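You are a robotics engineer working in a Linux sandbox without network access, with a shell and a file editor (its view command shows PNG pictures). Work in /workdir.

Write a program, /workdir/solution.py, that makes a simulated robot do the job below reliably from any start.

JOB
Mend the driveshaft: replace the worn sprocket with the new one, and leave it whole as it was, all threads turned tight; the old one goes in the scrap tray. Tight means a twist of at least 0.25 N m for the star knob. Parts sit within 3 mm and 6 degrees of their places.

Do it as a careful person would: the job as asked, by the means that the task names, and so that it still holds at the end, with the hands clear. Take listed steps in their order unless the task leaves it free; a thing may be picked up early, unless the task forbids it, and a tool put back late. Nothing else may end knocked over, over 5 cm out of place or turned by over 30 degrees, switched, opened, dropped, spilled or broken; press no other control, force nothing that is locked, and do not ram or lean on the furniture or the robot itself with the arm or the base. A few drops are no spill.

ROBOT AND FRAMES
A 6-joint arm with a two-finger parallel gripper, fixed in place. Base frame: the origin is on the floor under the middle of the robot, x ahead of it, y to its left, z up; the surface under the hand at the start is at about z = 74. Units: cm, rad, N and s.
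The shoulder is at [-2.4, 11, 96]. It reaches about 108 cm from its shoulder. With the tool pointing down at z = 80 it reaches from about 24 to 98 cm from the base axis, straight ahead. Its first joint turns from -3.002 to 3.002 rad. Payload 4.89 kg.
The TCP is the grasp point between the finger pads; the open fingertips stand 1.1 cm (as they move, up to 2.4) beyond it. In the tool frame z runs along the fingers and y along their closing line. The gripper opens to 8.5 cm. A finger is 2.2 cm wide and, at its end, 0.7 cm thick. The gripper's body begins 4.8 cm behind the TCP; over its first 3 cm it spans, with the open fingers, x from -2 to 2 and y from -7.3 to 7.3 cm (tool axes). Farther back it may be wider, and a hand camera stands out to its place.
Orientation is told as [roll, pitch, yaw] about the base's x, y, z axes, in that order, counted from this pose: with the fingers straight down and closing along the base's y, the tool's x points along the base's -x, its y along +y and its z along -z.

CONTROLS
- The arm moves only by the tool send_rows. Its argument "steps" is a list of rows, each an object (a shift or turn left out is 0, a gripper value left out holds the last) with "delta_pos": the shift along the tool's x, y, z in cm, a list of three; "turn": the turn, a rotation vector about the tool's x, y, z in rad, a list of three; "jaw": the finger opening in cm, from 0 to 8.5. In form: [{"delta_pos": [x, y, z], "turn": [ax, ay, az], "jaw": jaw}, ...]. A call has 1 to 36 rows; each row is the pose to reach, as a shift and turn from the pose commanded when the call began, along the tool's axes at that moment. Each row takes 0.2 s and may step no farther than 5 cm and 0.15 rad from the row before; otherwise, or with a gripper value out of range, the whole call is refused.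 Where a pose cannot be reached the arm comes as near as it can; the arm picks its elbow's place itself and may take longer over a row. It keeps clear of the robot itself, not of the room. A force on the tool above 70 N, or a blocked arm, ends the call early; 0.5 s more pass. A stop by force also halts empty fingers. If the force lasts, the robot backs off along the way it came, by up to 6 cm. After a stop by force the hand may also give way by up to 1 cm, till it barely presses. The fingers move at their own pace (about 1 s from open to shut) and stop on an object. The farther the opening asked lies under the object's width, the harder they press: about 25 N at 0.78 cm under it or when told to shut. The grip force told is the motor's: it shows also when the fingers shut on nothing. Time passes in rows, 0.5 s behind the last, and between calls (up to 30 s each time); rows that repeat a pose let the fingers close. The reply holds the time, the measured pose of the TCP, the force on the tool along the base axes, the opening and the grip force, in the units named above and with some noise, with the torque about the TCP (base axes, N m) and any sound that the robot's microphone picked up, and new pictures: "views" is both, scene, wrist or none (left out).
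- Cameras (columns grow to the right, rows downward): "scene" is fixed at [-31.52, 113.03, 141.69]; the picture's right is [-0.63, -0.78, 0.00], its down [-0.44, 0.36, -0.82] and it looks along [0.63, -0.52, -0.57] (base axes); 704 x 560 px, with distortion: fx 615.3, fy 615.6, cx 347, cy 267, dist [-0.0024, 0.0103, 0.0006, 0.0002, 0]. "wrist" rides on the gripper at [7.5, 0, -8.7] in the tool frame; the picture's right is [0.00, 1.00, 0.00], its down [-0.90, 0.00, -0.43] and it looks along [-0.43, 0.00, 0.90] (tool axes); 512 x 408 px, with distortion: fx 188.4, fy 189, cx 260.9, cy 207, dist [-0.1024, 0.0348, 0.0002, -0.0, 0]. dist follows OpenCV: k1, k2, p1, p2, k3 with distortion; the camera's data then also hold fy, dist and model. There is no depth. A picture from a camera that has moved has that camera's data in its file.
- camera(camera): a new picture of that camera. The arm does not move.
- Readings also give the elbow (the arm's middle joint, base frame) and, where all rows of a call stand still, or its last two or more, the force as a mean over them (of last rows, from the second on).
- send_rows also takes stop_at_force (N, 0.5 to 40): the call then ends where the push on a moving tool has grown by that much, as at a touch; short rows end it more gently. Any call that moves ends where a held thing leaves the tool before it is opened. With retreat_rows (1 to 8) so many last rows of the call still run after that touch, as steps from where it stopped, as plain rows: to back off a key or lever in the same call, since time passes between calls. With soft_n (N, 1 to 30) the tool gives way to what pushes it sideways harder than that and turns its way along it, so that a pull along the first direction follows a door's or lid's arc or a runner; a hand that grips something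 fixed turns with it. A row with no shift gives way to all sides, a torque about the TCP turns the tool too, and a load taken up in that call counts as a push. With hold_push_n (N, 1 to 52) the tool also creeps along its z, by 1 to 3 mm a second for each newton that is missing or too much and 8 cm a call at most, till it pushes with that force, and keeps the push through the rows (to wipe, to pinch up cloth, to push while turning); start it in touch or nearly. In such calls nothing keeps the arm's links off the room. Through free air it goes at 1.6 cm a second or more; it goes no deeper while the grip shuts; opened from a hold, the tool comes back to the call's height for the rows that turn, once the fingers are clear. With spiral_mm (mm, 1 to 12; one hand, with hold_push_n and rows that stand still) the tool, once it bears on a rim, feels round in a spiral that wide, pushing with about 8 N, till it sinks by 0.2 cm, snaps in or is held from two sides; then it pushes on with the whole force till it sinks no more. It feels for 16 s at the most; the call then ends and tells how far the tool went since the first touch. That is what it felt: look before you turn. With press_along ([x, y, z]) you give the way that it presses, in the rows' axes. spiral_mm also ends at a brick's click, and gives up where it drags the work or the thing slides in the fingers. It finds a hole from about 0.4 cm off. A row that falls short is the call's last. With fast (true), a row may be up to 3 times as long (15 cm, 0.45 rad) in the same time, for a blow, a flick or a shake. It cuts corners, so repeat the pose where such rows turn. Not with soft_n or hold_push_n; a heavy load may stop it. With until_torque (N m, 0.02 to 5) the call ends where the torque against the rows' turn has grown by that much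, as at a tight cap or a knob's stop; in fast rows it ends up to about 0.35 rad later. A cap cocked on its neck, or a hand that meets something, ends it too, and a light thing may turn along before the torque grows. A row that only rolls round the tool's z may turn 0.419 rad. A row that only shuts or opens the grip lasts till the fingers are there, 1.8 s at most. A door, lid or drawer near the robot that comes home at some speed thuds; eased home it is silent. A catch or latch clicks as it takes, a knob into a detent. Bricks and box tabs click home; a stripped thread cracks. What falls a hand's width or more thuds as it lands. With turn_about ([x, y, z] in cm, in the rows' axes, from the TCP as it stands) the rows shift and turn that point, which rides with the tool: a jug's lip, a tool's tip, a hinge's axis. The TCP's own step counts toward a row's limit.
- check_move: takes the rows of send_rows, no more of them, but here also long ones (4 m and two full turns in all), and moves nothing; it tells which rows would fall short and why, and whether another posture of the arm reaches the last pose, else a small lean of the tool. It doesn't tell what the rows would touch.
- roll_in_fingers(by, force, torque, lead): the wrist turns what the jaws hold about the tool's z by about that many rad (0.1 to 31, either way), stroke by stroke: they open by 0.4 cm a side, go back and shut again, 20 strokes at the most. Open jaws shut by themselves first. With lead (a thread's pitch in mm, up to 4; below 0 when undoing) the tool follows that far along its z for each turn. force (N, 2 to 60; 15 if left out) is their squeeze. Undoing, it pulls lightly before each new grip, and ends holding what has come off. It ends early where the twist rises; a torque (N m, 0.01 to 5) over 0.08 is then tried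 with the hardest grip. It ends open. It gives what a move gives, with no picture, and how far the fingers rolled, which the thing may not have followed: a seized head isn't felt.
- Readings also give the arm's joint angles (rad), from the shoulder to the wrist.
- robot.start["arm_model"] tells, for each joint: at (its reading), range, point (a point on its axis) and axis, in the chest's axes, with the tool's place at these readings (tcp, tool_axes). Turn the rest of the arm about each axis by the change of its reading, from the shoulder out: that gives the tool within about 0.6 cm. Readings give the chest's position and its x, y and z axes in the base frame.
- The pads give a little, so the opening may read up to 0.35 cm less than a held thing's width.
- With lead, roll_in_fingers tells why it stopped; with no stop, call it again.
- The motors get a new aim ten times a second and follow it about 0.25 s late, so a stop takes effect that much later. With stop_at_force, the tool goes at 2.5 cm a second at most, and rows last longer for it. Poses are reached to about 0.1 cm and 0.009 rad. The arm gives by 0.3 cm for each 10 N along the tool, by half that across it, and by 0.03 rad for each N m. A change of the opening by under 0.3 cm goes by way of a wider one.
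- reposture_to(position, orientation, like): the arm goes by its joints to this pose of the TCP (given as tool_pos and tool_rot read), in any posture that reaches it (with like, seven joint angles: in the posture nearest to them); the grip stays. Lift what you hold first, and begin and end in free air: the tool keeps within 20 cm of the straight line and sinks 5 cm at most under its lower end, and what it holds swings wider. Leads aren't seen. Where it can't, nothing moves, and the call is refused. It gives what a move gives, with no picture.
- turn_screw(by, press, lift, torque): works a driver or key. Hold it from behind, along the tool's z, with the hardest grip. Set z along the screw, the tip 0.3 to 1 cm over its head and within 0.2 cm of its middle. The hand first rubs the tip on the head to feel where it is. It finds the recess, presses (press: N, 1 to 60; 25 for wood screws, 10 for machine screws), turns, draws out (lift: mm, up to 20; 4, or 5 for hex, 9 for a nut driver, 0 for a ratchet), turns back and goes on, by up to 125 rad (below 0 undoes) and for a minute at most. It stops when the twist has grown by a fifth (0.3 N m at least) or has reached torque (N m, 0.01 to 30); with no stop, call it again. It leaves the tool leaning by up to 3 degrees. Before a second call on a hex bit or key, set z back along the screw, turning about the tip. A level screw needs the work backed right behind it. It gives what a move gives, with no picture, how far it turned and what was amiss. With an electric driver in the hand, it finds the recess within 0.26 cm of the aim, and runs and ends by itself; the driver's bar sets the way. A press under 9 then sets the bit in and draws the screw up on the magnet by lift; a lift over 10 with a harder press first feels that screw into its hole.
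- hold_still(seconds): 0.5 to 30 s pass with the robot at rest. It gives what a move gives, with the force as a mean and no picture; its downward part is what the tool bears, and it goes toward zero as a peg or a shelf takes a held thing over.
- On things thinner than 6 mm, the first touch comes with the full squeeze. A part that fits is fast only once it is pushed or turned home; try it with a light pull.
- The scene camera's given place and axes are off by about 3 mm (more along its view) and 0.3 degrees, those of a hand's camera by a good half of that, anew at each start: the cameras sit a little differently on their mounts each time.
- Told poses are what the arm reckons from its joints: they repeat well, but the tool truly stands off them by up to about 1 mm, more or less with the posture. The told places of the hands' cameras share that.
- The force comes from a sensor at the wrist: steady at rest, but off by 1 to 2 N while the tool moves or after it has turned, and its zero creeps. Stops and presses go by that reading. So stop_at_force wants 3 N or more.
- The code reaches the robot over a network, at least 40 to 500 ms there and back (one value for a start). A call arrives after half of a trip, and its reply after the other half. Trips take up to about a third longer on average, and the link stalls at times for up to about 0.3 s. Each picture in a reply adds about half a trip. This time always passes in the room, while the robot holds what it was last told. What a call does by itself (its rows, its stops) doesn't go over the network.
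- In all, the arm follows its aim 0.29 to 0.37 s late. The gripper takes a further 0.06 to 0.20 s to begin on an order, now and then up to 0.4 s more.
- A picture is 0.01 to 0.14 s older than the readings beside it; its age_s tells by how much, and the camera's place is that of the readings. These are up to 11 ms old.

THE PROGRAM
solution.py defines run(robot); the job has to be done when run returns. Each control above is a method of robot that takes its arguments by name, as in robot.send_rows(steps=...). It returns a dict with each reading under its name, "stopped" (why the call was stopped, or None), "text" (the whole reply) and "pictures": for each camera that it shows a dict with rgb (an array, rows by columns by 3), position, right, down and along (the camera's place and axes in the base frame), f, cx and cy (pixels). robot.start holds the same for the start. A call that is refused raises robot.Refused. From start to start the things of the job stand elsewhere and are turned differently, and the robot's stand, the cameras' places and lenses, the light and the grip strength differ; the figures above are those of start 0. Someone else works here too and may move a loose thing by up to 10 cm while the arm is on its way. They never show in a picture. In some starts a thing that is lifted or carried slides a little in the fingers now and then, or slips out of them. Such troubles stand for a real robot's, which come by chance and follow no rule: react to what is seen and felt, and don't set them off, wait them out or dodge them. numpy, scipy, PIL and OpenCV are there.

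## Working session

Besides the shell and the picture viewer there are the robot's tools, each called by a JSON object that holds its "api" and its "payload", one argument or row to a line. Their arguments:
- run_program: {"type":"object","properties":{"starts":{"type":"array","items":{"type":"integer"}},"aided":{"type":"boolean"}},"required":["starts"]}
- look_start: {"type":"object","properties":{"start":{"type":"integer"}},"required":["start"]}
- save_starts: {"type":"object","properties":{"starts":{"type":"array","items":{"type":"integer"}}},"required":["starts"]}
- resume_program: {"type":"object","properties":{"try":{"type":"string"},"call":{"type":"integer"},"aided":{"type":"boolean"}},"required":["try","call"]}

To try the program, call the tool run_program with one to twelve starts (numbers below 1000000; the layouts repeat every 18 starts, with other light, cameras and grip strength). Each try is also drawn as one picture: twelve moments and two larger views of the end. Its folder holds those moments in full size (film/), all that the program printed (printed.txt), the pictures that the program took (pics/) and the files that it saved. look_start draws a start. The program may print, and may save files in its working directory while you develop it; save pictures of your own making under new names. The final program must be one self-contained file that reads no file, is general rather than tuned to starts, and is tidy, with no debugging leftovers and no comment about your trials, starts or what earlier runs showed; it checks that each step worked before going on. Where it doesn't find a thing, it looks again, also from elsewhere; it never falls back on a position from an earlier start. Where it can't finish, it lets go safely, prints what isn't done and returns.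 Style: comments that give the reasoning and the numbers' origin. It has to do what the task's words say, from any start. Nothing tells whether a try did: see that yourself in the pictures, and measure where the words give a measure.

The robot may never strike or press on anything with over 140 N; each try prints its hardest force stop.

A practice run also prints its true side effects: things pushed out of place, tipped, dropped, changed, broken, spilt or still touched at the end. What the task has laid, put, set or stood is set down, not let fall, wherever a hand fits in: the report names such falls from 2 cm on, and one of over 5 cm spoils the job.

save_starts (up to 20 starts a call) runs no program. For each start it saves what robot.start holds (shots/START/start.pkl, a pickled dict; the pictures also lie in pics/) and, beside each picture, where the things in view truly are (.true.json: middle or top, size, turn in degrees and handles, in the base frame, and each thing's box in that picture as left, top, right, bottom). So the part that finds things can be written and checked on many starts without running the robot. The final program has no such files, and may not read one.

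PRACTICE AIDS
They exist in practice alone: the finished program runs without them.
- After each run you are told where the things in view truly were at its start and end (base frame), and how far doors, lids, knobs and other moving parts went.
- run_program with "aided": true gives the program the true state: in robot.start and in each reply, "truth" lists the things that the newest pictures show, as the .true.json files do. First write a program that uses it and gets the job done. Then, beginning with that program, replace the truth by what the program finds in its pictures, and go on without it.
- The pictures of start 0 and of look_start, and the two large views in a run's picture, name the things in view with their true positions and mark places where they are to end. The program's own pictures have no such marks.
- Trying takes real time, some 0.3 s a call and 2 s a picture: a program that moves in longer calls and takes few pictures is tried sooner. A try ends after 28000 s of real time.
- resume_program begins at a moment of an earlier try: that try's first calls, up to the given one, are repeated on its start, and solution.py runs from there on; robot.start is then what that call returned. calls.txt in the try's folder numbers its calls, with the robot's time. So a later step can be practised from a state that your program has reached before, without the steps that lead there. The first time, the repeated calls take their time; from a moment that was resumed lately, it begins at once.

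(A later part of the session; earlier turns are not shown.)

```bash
        frame, score = refine(views, part.shape, start, ON_AXIS)
        if score < part.good - 0.08 or abs(frame[2, 3] - start[2, 3]) > 0.25:
            self.fallen.add(part)
            raise Mishap(f"the {part.name} is not on its seat")
        self.where[part] = start

    def deliver(self, part, places, put):
        """Bring a part from wherever it is to one of places(part), starting over after a mishap."""
        for _ in range(12):
            try:
                if self.held:
                    self.park(part)
                self.find(part)
                frame = self.where[part]
                # Only from a level stand is the grip known well enough for the shaft.
                askew = tilt_of(frame) > (0.001 if places == self.seats else 1)
                if part is KNOB and self.on_shaft(frame):
                    self.unscrew()
                elif askew:
                    self.take(part, self.parking(part))
                    continue
                else:
                    self.take(part, places(part))
                return put(part)
            except Mishap as mishap:
                print(f"Trying again: {mishap}.")
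        raise Unfinished(f"the {part.name} could not be brought to its place")

    # ------------------------------------------------------------------ the thread

    def grip_knob(self, wound):
        """Grip the knob on the stud over two pairs of lobes, with the last joint near this angle."""
        frame, score = search([self.look()], KNOB.shape, turns(self.where[KNOB], KNOB), 0.2, ON_AXIS)
        if score < KNOB.good:
            raise Mishap("the star knob does not show on the stud")
        self.where[KNOB] = level(self.axis, frame[2, 3], yaw_of(frame))
        grips = filter(reachable, [frame @ KNOB.grip() for frame in KNOB.alike(self.where[KNOB])])
        grip = min(grips, key=lambda tool: abs(posture(tool)[1] - wound))
        self.move(grip)
        self.arm.settle(grip)
        zero = self.arm.reading["ft_torque"][2]
        self.close_on(KNOB)
        return zero

    def stroke(self, side):
        """The turn from here to one end of the wrist's swing."""
        return np.clip(side * STROKE / 2 - self.arm.wound, -STROKE, STROKE)

    def knob_is_fast(self):
        """Pull by 0.45 cm, about 12 N on the arm's spring: a threaded knob does not come along."""
        before = self.arm.tool[2, 3]
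        up = self.arm.tool[2, :3] * 0.45
        self.arm.send([{"delta_pos": up.tolist()}] * 3)
        fast = self.arm.tool[2, 3] - before < 0.15
        if fast:
            self.arm.send([{"delta_pos": (-up).tolist()}])
        self.check_grip()
        return fast

    def unscrew(self):
        self.arm.jaw(KNOB.width + PLAY)
        around = level(self.axis, self.where[KNOB][2, 3], bearing(self.axis)) @ KNOB.grip()
        self.travel(around)
        if not self.move(around, 0.5, touch=8):
            raise Mishap("the fingers do not get round the star knob")
        for _ in range(14):  # twice what the thread's five and a half turns take
            self.grip_knob(-STROKE / 2)
            self.arm.screw(self.axis, self.stroke(1))
            if not self.knob_is_fast():
                return self.lift()
            self.release()
        raise Unfinished("the star knob does not come off")

    def screw_on(self, part):
        """Start the thread under a light push, and run the knob down in strokes."""
        self.line_up(min(part.alike(self.seat(part), 72),
                         key=lambda goal: abs(posture(goal @ inv(self.in_hand))[1] - STROKE / 2)))
        self.move(rise(-1.3) @ self.arm.tool, 0.08, touch=5)
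        self.arm.screw(self.axis, self.stroke(-1), lead=0, hold_push_n=6, until_torque=0.45)
        if not self.knob_is_fast():
            raise Mishap("the star knob has not taken the thread")
        self.release()
        for _ in range(10):
            self.grip_knob(STROKE / 2)
            # The sensor's zero shifts by up to 0.05 N m a radian, so a stroke goes in thirds.
            third = self.stroke(-1) / 3
            free = all(self.arm.screw(self.axis, third, until_torque=TIGHT) for _ in range(3))
            self.check_grip()
            self.release()
            if not free and self.where[part][2, 3] < TABLE + part.seat + 0.25 and self.tighten():
                return self.check_seated(part, [self.look()])
        raise Mishap("the star knob does not come tight on the collar")

    def tighten(self):
        """Go on in steps of 3 degrees till the twist, measured at rest, is well over the mark."""
        zero = self.grip_knob(0.5)
        for _ in range(12):
            self.arm.screw(self.axis, -0.05)
            yielding = self.arm.opening > KNOB.width + 0.2  # the lobes prise the fingers apart
            twist = self.arm.twist(5) - zero
            if twist > TWIST_AIM or yielding:
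                twist = self.arm.twist(16) - zero
                if twist > TWIST_AIM or yielding:
                    break
        self.release()
        if twist > TIGHT:
            print(f"The star knob is tight with {twist:.2f} N m.")
        return twist > TIGHT

    # ------------------------------------------------------------------ the whole

    def inspect(self):
        """The worn sprocket lies loose, so see that it is still in the tray at the end."""
        try:
            self.check_scrap()
        except Mishap:
            self.deliver(WORN, self.tray_middle, self.scrap)

    def steps(self):
        def bring(part, places, put):
            return lambda: self.deliver(part, places, put)

        return [("find the shaft, the tray and the new sprocket", self.survey),
                ("take the star knob off", bring(KNOB, self.parking, self.park)),
                ("take the spacer collar off", bring(COLLAR, self.parking, self.park)),
                ("put the worn sprocket in the scrap tray", bring(WORN, self.tray_middle, self.scrap)),
                ("fit the new sprocket", bring(NEW, self.seats, self.slide_on)),
                ("fit the spacer collar", bring(COLLAR, self.seats, self.slide_on)),
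                ("screw the star knob on tight", bring(KNOB, self.seats, self.screw_on)),
                ("check the scrap tray", self.inspect)]

    def withdraw(self):
        """Leave nothing in the fingers, and take the hand clear."""
        if self.held:
            with suppress(Unfinished, Mishap):
                self.park(self.held)
        if self.held:
            self.arm.move(rise(TABLE - self.arm.tool[2, 3]) @ self.arm.tool, 0.4, touch=5)
            self.release()
        with suppress(Mishap):
            self.travel(over(self.arm.tool[:2, 3], OVERVIEW))


def run(robot):
    job = Job(robot)
    steps = job.steps()
    try:
        while steps:
            steps[0][1]()
            steps.pop(0)
        print("The drive shaft is mended.")
    except (Unfinished, Mishap, robot.Refused) as trouble:
        print(f"Stopped: {trouble}. Not done: {'; '.join(name for name, _ in steps)}.")
    job.withdraw()
''')
rep('from dataclasses','from contextlib import suppress\nfrom dataclasses')
rep('OPEN = 8.5\n','OPEN = 8.5\nPLAY = 2.2           # the fingers open this much wider than a part; the knob can then turn in them\n')
rep('TWIST_AIM = 0.45 ','TWIST_AIM = 0.42 ')
rep('''IN_FINGERS =''','''ON_AXIS = (0.03, 0.03, 0.3, 0, 0, 0.2)    # a part on the shaft can only rise and turn
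IN_FINGERS =''')
between('def facing(','def grid(','')
rep('''        if part in self.where:
            self.travel(over(self.where[part][:2, 3], TRAVEL))
            if self.recognise(self.look(), part):
                return
''','''        if part in self.fallen:
            if self.examine(part, self.where[part][:2, 3]):
                return
        elif part in self.where:
            self.travel(over(self.where[part][:2, 3], TRAVEL))
            if self.recognise(self.look(), part):
                return
''')
rep('''    line = np.arange(-half, half + step / 2, step)
''','''    line = step * np.arange(-round(half / step), round(half / step) + 1.0)
''')
rep('''        frame, score = search([self.look()], KNOB.shape, turns(self.where[KNOB], KNOB), 0.2, ON_AXIS)
''','''        height = self.where[KNOB][2, 3]
        frames = [frame for z in (-0.25, 0, 0.25) for frame in turns(level(self.axis, height + z), KNOB)]
        frame, score = search([self.look()], KNOB.shape, frames, 0, ON_AXIS)
''')
rep('0.18 * len(shape.points)','0.15 * len(shape.points)')
open('dev/main.py','w').write(s)
w=open('dev/wrap.py').read()
w=w.replace("not in ('run','send','call','deliver')","not in ('run','send','call','deliver','move')")
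open('dev/wrap.py','w').write(w)
E
cat > /tmp/w.py <<'E'
import sys; sys.path.insert(0,'dev')
from off import *
L=loadlog('010_start13')
for i in (0,5,8,30,33,150,168): r=L[i][2]; print(posture(tool(r)),r['joint angles'])
for run,i in (('010_start5',130),('010_start10',159)): r=loadlog(run)[i][2]; print(posture(tool(r)),r['joint angles'])
for xy in ((49.9,71.1),(53.4,67.5),(70.8,54.5),(29,96.9)): print(posture(level(xy,94,bearing(xy))@DOWN), np.degrees(np.pi-tilt_of(over(np.array(xy),94))))
import json
for s in range(18):
    d=pickle.load(open(f'shots/{s}/start.pkl','rb')); p=d['pictures']['scene']; print(s,Job.stacks(None,View(p,camera_pose(p))),end='; ')
E
python3 /tmp/w.py; cat dev/main.py dev/wrap.py > solution.py
```

```text
(np.float64(47.61139352029719), np.float64(-0.1316836611970335)) [0.133, -0.206, 0.0, 1.901, 1.695, 1.571, 0.131]
(np.float64(68.5271337973753), np.float64(1.6867771387896298)) [0.728, 0.707, 0.0, 1.152, 1.861, 1.566, -1.688]
(np.float64(68.59928152197355), np.float64(0.11893917389773226)) [0.73, 0.709, 0.0, 1.148, 1.857, 1.573, -0.119]
(np.float64(67.82117893058619), np.float64(2.6769636605153733)) [0.731, 0.75, 0.0, 1.183, 1.932, 1.573, -2.676]
(np.float64(67.89324036889754), np.float64(0.05619576920658936)) [0.731, 0.75, 0.0, 1.182, 1.93, 1.569, -0.056]
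(np.float64(78.73187331731579), np.float64(0.08763680420952251)) [1.119, 1.208, 0.0, 0.543, 1.759, 1.567, -0.087]
(np.float64(62.912472505456066), np.float64(-0.26104649135449864)) [0.417, 0.599, 0.0, 1.384, 1.981, 1.566, 0.262]
(np.float64(81.55410879472707), np.float64(0.029401949206391748)) [1.241, 1.255, 0.0, 0.113, 1.379, 1.567, -0.028]
(np.float64(81.71390319829793), np.float64(-0.011138722399564649)) [1.04, 1.3, 0.0, 0.021, 1.328, 1.573, 0.01]
(np.float64(75.80310654398528), np.float64(0.1022500807937138)) 8.537736462515939e-07
(np.float64(74.7569286718207), np.float64(0.10610471430044789)) 0.0
(np.float64(76.879632535189), np.float64(0.11568862324139768)) 0.0
(np.float64(91.42295935431882), np.float64(0.07720952949600678)) 25.78310078088703
0 [array([38.35, 60.48])]; 1 [array([36.14, 55.31])]; 2 [array([39.09, 60.48])]; 3 [array([45.73, 53.1 ])]; 4 [array([52.36, 67.85])]; 5 [array([38.35, 68.59])]; 6 [array([44.99, 53.84]), array([94.4 , -9.59])]; 7 [array([50.15, 63.43])]; 8 [array([51.62, 60.48])]; 9 [array([38.35, 60.48])]; 10 [array([49.41, 68.59])]; 11 [array([46.46, 59.74])]; 12 [array([46.46, 53.1 ])]; 13 [array([53.1 , 60.48])]; 14 [array([45.73, 60.48])]; 15 [array([39.09, 59.74])]; 16 [array([53.84, 60.48])]; 17 [array([45.73, 61.21])]; 
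```

```bash
cd /workdir && wc -l dev/main.py dev/wrap.py solution.py && sed -n 1,420p dev/main.py
```

```text
  1192 dev/main.py
    50 dev/wrap.py
  1242 solution.py
  2484 total
"""Replace the worn sprocket on the conveyor drive shaft.

The upright square shaft carries, from below, a sprocket, a spacer collar and a star knob on a
threaded stud. Knob and collar come off and wait on the table, the worn sprocket goes into the
scrap tray, then the new sprocket, the collar and the knob go on, and the knob is turned tight.

Colour tells roughly where a part is; its outline, fitted to the picture's edges, tells exactly.
The hand camera also sees what the fingers hold, so each part is measured again in the hand just
before it is put anywhere. Units: cm, rad, N, N m. Poses are 4 x 4 matrices; a part's frame has
its origin in the middle of its foot and z up its axis.
"""
from contextlib import suppress
from dataclasses import dataclass

import cv2
import numpy as np
from numpy.linalg import inv, norm
from scipy.spatial.transform import Rotation

TABLE = 74.0         # the work surface, from the task
STUD_TOP = 12.9      # over the table, where the loose knob is felt to land
TRAY_FLOOR = 0.4     # over the table
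PITCH = 0.175        # the knob's rise in one turn (M12)
TRAVEL = TABLE + 19  # TCP height at which the fingertips clear the knob on the shaft (14.8 + 2.4)
OVERVIEW = TABLE + 32  # TCP height for wide looks; it clears the leaflet (27 high) too
OPEN = 8.5
PLAY = 2.2           # the fingers open this much wider than a part; the knob can then turn in them
STROKE = np.radians(300)  # five of the knob's six lobes, and within the wrist's 350 degrees
TIGHT = 0.25         # the twist that the task asks for
TWIST_AIM = 0.42     # leaves room for the sensor's scatter; the fingers yield at about 0.55


class Unfinished(Exception):
    """The job cannot go on."""


class Mishap(Exception):
    """A part is not where it should be; it has to be found and taken again."""


# ---------------------------------------------------------------------------- geometry

DOWN = np.diag([-1.0, 1.0, -1.0, 1.0])  # the tool's axes at roll = pitch = yaw = 0


def pose(place=(0, 0, 0), turn=(0, 0, 0)):
    out = np.eye(4)
    out[:3, :3] = Rotation.from_rotvec(turn).as_matrix()
    out[:3, 3] = place
    return out


def level(xy, z, yaw=0.0):
    return pose((xy[0], xy[1], z), (0, 0, yaw))


def spin(angle):
    return pose(turn=(0, 0, angle))


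def pitch(angle):
    return pose(turn=(0, angle, 0))


def rise(height):
    return pose((0, 0, height))


def apply(frame, points):
    return np.asarray(points) @ frame[:3, :3].T + frame[:3, 3]


def yaw_of(frame):
    """Read off the y axis, so that it holds for an upright part and for the tool alike."""
    return np.arctan2(-frame[0, 1], frame[1, 1])


def tilt_of(frame):
    return np.arccos(np.clip(frame[2, 2], -1, 1))


def wrap(angle, period=2 * np.pi):
    return (angle + period / 2) % period - period / 2


def heading(angle):
    return np.stack([np.cos(angle), np.sin(angle)], -1)


def bearing(xy):
    """The tool yaw that centres the wrist joint there and keeps the camera on the robot's side."""
    return np.arctan2(xy[1], xy[0])


def grid(centre, half, step, z):
    line = step * np.arange(-round(half / step), round(half / step) + 1.0)
    x, y = np.meshgrid(centre[0] + line, centre[1] + line)
    return np.stack([x, y, np.full_like(x, z)], -1)


# ---------------------------------------------------------------------------- the parts

def circle(radius):
    return lambda a: np.full_like(a, radius)


def square(side, corner=np.inf):
    return lambda a: np.minimum(side / 2 / np.maximum(abs(np.cos(a)), abs(np.sin(a))), corner)


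def star(a):
    return 2.16 + 0.276 * np.cos(6 * a)


def teeth(a):
    """Twenty teeth; a gap between two lies square to each side of the bore."""
    return np.interp(abs(np.degrees(a) % 18 - 9), [0, 2, 4, 6.5], [6.53, 6.5, 6.12, 5.64])


def worn_teeth(a):
    """The same twenty, worn to points from one side. Some are broken off; the gaps remain."""
    return np.interp(abs(wrap(np.degrees(a) - 11.2, 18)), [0, 1.2, 5.4, 9], [6.25, 5.9, 5.5, 5.47])


@dataclass
class Prism:
    """A slab with an outline r(angle). `count` points on each rim are looked for in pictures:
    "sharp" rims show wherever their face does, "round" ones only against the background, and a
    "bore" is a sharp rim round a hole. With no points, the slab only hides others."""
    radius: callable
    low: float
    high: float
    count: int = 0
    rim: str = "round"


class Shape:
    """A stack of prisms on one axis."""

    def __init__(self, *prisms):
        self.solids = [p for p in prisms if p.rim != "bore"]
        points, tangents, faces, rounded, self.hulls = [], [], [], [], []
        for p in prisms:
            a = (np.arange(p.count or 24) + 0.5) * 2 * np.pi / (p.count or 24)
            before, rim, after = (p.radius(a + d)[:, None] * heading(a + d) for d in (-0.005, 0, 0.005))
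            along = np.c_[(after - before) / norm(after - before, axis=1)[:, None], 0 * a]
            rims = np.r_[np.c_[rim, 0 * a + p.low], np.c_[rim, 0 * a + p.high]]
            self.hulls.append(rims)
            if p.count:
                points.append(rims)
                tangents += [along, along]
                faces += [-1] * p.count + [1] * p.count
                rounded += [p.rim == "round"] * 2 * p.count
        self.points, self.tangents, self.hull = np.vstack(points), np.vstack(tangents), np.vstack(self.hulls)
        self.faces, self.rounded = np.array(faces), np.array(rounded)
        self.middle = np.array([0, 0, self.hull[:, 2].max() / 2])

    def edges(self, eye):
        """The rim points that show from `eye` (in the shape's frame), and their tangents."""
        sight = eye - self.points
        sight /= norm(sight, axis=1)[:, None]
        face = sight[:, 2] * self.faces > 0
        wall = sight[:, 0] * self.tangents[:, 1] > sight[:, 1] * self.tangents[:, 0]
        shown = np.flatnonzero(np.where(self.rounded, face != wall, face))
        for p in self.solids:
            start, way = self.points[shown], sight[shown]
            span = np.clip((np.array([p.low, p.high]) - start[:, 2:]) / (way[:, 2:] + 1e-9), 0.2, 14)
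            steps = np.linspace(span[:, 0], span[:, 1], 12, axis=1)
            x, y, z = np.moveaxis(start[:, None] + way[:, None] * steps[..., None], -1, 0)
            inside = (z > p.low - 0.01) & (z < p.high + 0.01)
            inside &= np.hypot(x, y) < p.radius(np.arctan2(y, x)) - 0.03
            shown = shown[~inside.any(1)]
        shown = shown if len(shown) else [0]  # seen edge on, no rim may show
        return self.points[shown], self.tangents[shown]

    def rested(self, frame, floor):
        """The pose raised or lowered till the shape just touches a floor."""
        return rise(floor - apply(frame, self.hull)[:, 2].min()) @ frame


@dataclass(eq=False)
class Part:
    name: str
    shape: Shape
    fold: int            # it looks the same so many times in a turn
    radius: float        # of the patch of colour that it makes from above,
    patch_z: float       # and that patch's height over its foot
    colour: callable     # a test on (light, red, blue): see View.colours
    seat: float = 0.0    # its foot's height over the table when it is on the shaft
    width: float = 0.0   # the opening that holds it
    grip_z: float = 0.0  # TCP over its foot: the fingertips then end 0.5 over what is below them
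    good: float = 0.5    # the least agreement with a picture that counts as seeing it

    def grip(self, turn=0.0, lean=0.0):
        """The tool's pose in the part's frame. It leans about the pads' contact, 1 beyond the
        TCP, and stands back by what the fingertips' corners then dip."""
        back = 1 + 0.4 * abs(np.sin(2 * lean))
        return rise(self.grip_z - 1) @ spin(turn) @ pitch(lean) @ rise(back) @ DOWN

    def alike(self, frame, count=None):
        count = count or self.fold
        return [frame @ spin(2 * np.pi * k / count) for k in range(count)]


# Sizes are those that fit close pictures of the parts from several sides. The colour limits lie
# about halfway between each part's colour and the table's or the next most similar part's.
KNOB = Part("star knob", Shape(Prism(star, 1.38, 2.8, 96), Prism(circle(1.3), 0.3, 1.38),
                               Prism(circle(1.92), 0, 0.3, 32), Prism(circle(0.53), 0, 1.5, 12, "bore")),
            6, 2.3, 2.1, lambda light, red, blue: (light < -0.5) & (red < 0.3) & (red + blue > 0.08),
            seat=11.9, width=4.44, grip_z=2.7)
COLLAR = Part("spacer collar", Shape(Prism(circle(2.14), 0, 1.98, 48), Prism(square(2.52), 0, 2, 40, "bore")),
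              4, 2.2, 1.3, lambda light, red, blue: (blue < -0.4) & (red < 0.7),
              seat=9.9, width=4.37, grip_z=2.65)
HUB, BORE = Prism(circle(2.57), 1.8, 4.3, 48, "sharp"), Prism(square(2.51), 0, 4.4, 48, "bore")
NEW = Part("new sprocket", Shape(Prism(teeth, 0, 1.8, 160, "sharp"), HUB, BORE),
           4, 6.0, 1.8, lambda light, red, blue: (light > 0.25) & (red < 0.25) & (blue > -0.12),
           seat=5.5, width=5.11, grip_z=4.55, good=0.42)
WORN = Part("worn sprocket", Shape(Prism(worn_teeth, 0, 1.8, 160, "sharp"), HUB, BORE),
            4, 5.9, 1.8, lambda light, red, blue: (blue < -0.12) & (red > 0.13) & (red < 0.55),
            seat=5.5, width=5.11, grip_z=4.55, good=0.4)
TRAY = Part("scrap tray", Shape(Prism(square(20.1, 13.7), 0, 3.0, 120, "sharp")),
            4, 11.0, 2.0, lambda light, red, blue: (red > 0.58) & (blue > -0.4))
# The shaft's foot plate, with the stack that hides some of it. The shaft is square to it.
PLATE = Part("foot plate", Shape(Prism(square(14.84), 0, 0.82, 120, "sharp"),
                                 Prism(circle(6.7), 5.5, 7.3), Prism(circle(2.8), 7.3, 14.9)), 4, 8.4, 0.8, None)
# What stays when the parts are off: the plate with its bolts, the bearing and the shaft.
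STAND = Shape(Prism(square(14.84), 0, 0.9, 4), Prism(square(10), 0, 3, 4),
              Prism(circle(3.6), 0, 5.5), Prism(circle(1.7), 0, 11.4), Prism(circle(0.6), 0, STUD_TOP))


# ---------------------------------------------------------------------------- seeing

def sample(image, pixels):
    flat = pixels.astype(np.float32).reshape(-1, pixels.shape[-2], 2)
    out = cv2.remap(image, flat[..., 0], flat[..., 1], cv2.INTER_LINEAR)
    return out.reshape(pixels.shape[:-1] + image.shape[2:])


def camera_pose(picture):
    out = np.eye(4)
    out[:3] = np.array([picture[key] for key in ("right", "down", "along", "position")]).T
    return out


class View:
    """One picture, with the pose of the camera that took it."""

    def __init__(self, picture, frame):
        self.picture, self.frame = picture, frame
        self.rgb = picture["rgb"].astype(np.float32)
        self.clear = np.zeros(self.rgb.shape[:2], np.float32)  # 1 where nothing known is in the way
        self.clear[3:-3, 3:-3] = 1
        self._slopes = {}

    def pixels(self, points):
        """Pixels of points given in the camera's frame; those far out of view get -99."""
        p = self.picture
        k1, k2, p1, p2, k3 = p.get("dist", np.zeros(5))
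        depth = np.maximum(points[..., 2], 1e-3)
        x, y = points[..., 0] / depth, points[..., 1] / depth
        r2 = x * x + y * y
        gain = 1 + r2 * (k1 + r2 * (k2 + r2 * k3))
        u = p["cx"] + p["f"] * (x * gain + 2 * p1 * x * y + p2 * (r2 + 2 * x * x))
        v = p["cy"] + p.get("fy", p["f"]) * (y * gain + 2 * p2 * x * y + p1 * (r2 + 2 * y * y))
        return np.where((r2 < 9)[..., None], np.stack([u, v], -1), -99)

    def project(self, points):
        return self.pixels(apply(inv(self.frame), points))

    def scale(self, point):
        """Pixels to a centimetre there."""
        return self.picture["f"] / max(apply(inv(self.frame), point)[2], 5.0)

    def hide(self, points):
        cv2.fillConvexPoly(self.clear, cv2.convexHull(self.project(points).round().astype(np.int32)), 0)

    def hide_hand(self, tool, opening):
        """Leave out the fingers and the gripper's body (the task's sizes, with a little margin)."""
        tip, pad = 2.55 - 1.3 * (opening / OPEN) ** 2.5, opening / 2 - 0.12
        finger = [(1.3, pad, tip), (1.3, pad + 1.1, tip), (1.3, pad, -2.6), (1.3, pad + 3.2, -2.0)]
        links = [(1.5, pad, -2.0), (1.5, pad + 3.7, -2.0), (2.0, 1.3, -4.8), (2.0, 8.5, -4.8)]
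        for corners in (finger, links):
            for side in (-1, 1):
                self.hide(apply(tool, [(x * s, y * side, z) for x, y, z in corners for s in (-1, 1)]))
        self.clear[int(self.project(apply(tool, (2.0, 0, -4.8)))[1]):] = 0

    def colours(self):
        """log G, log R/G and log B/G, each less the table's value, so that exposure and colour
        cast drop out. The table is the greenest quarter of the picture."""
        red, green, blue = np.moveaxis(np.log(cv2.GaussianBlur(self.rgb, (0, 0), 1.2) + 6), -1, 0)
        tones = np.stack([green, red - green, blue - green], -1)
        some = cv2.blur(tones, (7, 7))[::4, ::4][self.clear[::4, ::4] > 0]
        some = some[some[:, 0] > np.median(some[:, 0]) - 0.3]
        greyness = some[:, 1] + some[:, 2]
        return np.moveaxis(tones - np.median(some[greyness <= np.percentile(greyness, 25)], 0), -1, 0)

    def slopes(self, blur):
        """Gradients of the colours' square roots (which lifts edges in the shade), and the edges'
        directions as doubled angles, in which slopes as weak as the cameras' grain count little."""
        if blur not in self._slopes:
            image = np.sqrt(cv2.GaussianBlur(self.rgb, (0, 0), blur))
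            gx, gy = cv2.Scharr(image, -1, 1, 0) / 32, cv2.Scharr(image, -1, 0, 1) / 32
            doubled = np.stack([(gx * gx - gy * gy).sum(-1), (2 * gx * gy).sum(-1)], -1)
            strength = (gx * gx + gy * gy).sum(-1, keepdims=True)
            self._slopes[blur] = gx, gy, doubled / (strength + np.float32(0.12 / blur) ** 2)
        return self._slopes[blur]

    def outline(self, shape, frame):
        """The rim points that show, with their pixels and unit normals in the picture."""
        points, tangents = shape.edges(apply(inv(frame), self.frame[:3, 3]))
        pixels = self.project(apply(frame, points))
        along = self.project(apply(frame, points + 0.01 * tangents)) - pixels
        return points, pixels, along[:, ::-1] * (1, -1) / (norm(along, axis=1)[:, None] + 1e-9)

    def agreement(self, shape, frame, shifts=((0, 0, 0),), blur=0.8):
        """For each small shift of a pose, how well the picture's edges run along the outline:
        1 for all of it, about 0 for a plain or a patterned ground."""
        points, pixels, normals = self.outline(shape, frame)
        middle = apply(frame, points.mean(0))
        pixels = pixels + (self.project(middle + shifts) - self.project(middle))[:, None]
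        doubled = heading(2 * np.arctan2(normals[:, 1], normals[:, 0]))
        total = sample(self.slopes(blur)[2], pixels) * doubled
        seen = sample(self.clear, pixels)
        return np.einsum("spc,sp->s", total, seen) / np.maximum(seen.sum(1), 0.15 * len(shape.points))

    def match(self, shape, frame, reach):
        """For each outline point, the strongest near edge within `reach` pixels across it."""
        points, pixels, normals = self.outline(shape, frame)
        offsets = np.arange(-reach, reach + 0.01, 0.2)
        probes = pixels[:, None] + offsets[:, None] * normals[:, None]
        gx, gy = (sample(g, probes) for g in self.slopes(0.8)[:2])
        slope = norm(gx * normals[:, None, :1] + gy * normals[:, None, 1:], axis=-1)
        slope = cv2.GaussianBlur(slope, (11, 1), 2.0)
        peaks = np.pad((slope[:, 1:-1] >= slope[:, 2:]) & (slope[:, 1:-1] > slope[:, :-2]), ((0, 0), (1, 1)))
        slope = slope * peaks * sample(self.clear, probes)
        best = (slope * np.exp(-0.5 * (offsets / reach) ** 2)).argmax(1)
        strength = slope[np.arange(len(best)), best]
        weights = strength ** 2 / (strength ** 2 + 0.09) * sample(self.clear, pixels)
        return points, pixels + offsets[best, None] * normals, normals, weights


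def adjust(layout, spread, reaches=(4, 3, 2, 2)):
    """Robust Gauss-Newton fit of outlines to edges. layout(x) lists (view, shape, pose);
    x starts at zero and is expected to stay within about `spread` of it."""
    spread = np.array(spread, float)
    x = np.zeros(len(spread))
    for reach in reaches:
        matches = [view.match(shape, frame, reach) for view, shape, frame in layout(x * spread)]
        weights = np.concatenate([m[3] for m in matches])

        def misses(at):
            return np.concatenate([((view.project(apply(frame, points)) - found) * normals).sum(1)
                                   for (view, _, frame), (points, found, normals, _)
                                   in zip(layout(at * spread), matches)])

        miss = misses(x)
        slopes = np.array([(misses(x + 1e-3 * unit) - miss) / 1e-3 for unit in np.eye(len(x))]).T
        step = np.zeros_like(x)
        for _ in range(6):
            trust = weights / (1 + ((miss + slopes @ step) / (reach / 4)) ** 2)
            step = -np.linalg.solve(slopes.T * trust @ slopes + np.eye(len(x)), slopes.T @ (trust * miss) + x)
        x += step
    return x * spread


RESTING = (0.5, 0.5, 0, 0, 0, 0.2)       # a part on a level support can only shift and turn
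LOOSE = (0.5, 0.5, 0.5, 0.1, 0.1, 0.2)
ON_AXIS = (0.03, 0.03, 0.3, 0, 0, 0.2)    # a part on the shaft can only rise and turn
IN_FINGERS = (0, 0.2, 0.5, 0, 0, 0.2)     # it slides down the pads, but not across them


def refine(views, shape, frame, spread, yaw=0.0):
    """The pose near `frame` that fits the pictures best, and its agreement. `spread` tells how
    far it may shift along and turn about level axes with this yaw."""
    axes = level(frame[:2, 3], frame[2, 3], yaw)

    def moved(x):
        return axes @ pose(x[:3], x[3:]) @ inv(axes) @ frame

    fitted = moved(adjust(lambda x: [(view, shape, moved(x)) for view in views], spread))
    return fitted, np.mean([view.agreement(shape, fitted)[0] for view in views])


def search(views, shape, frames, reach, spread=RESTING, best=6):
    """Like refine, from the likeliest of many poses, each shifted by up to `reach` cm."""
    scale = views[0].scale(frames[0][:3, 3])
    step = max(reach / 6, 1.2 / scale)
    blur = max(0.8, round(0.6 * step * scale, 1))
    heights = np.linspace(-1.5, 1.5, 5) * reach if spread[2] else [0.0]
    shifts = np.reshape([grid((0, 0), reach, step, z) for z in heights], (-1, 3))
    tries = []
    for frame in frames:
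        scores = sum(view.agreement(shape, frame, shifts, blur) for view in views)
        tries.append((scores.max(), pose(shifts[scores.argmax()]) @ frame))
    tries.sort(key=lambda t: -t[0])
    return max((refine(views, shape, frame, spread) for _, frame in tries[:best]), key=lambda fit: fit[1])


def turns(frame, part):
    """A pose at every turn about the part's axis, in steps of 0.3 cm at its rim."""
    period = 2 * np.pi / part.fold
    return [frame @ spin(a) for a in np.linspace(0, period, round(period * part.radius / 0.3), endpoint=False)]


def patches(views, part, heights, centre, half, most=3):
    """Middles of the round patches of a part's colour and size, the likeliest first.
    Views from several sides agree only at the patch's true height."""
    masks = [part.colour(*view.colours()).astype(np.float32) * view.clear for view in views]
    places = np.array([grid(centre, half, part.radius / 8, z) for z in heights])
    away = norm(grid((0, 0), 12, 1, 0.0), axis=-1)
    score = np.zeros(places.shape[:3])
    for layer, points in zip(score, places):
        pixels = [view.project(points) for view in views]
        seen = np.array([sample(view.clear, p) for view, p in zip(views, pixels)])
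        coloured = np.array([sample(mask, p) for mask, p in zip(masks, pixels)])
        coloured, seen = (coloured.sum(0) / np.maximum(seen.sum(0), 1)) ** 2, seen.max(0)
        for zone, sign in ((away <= 8, 1), ((away > 9.5) & (away <= 12), -1)):
            kernel = (zone / zone.sum()).astype(np.float32)
            layer += sign * cv2.filter2D(coloured, -1, kernel) / np.maximum(cv2.filter2D(seen, -1, kernel), 0.4)
    found = []
```

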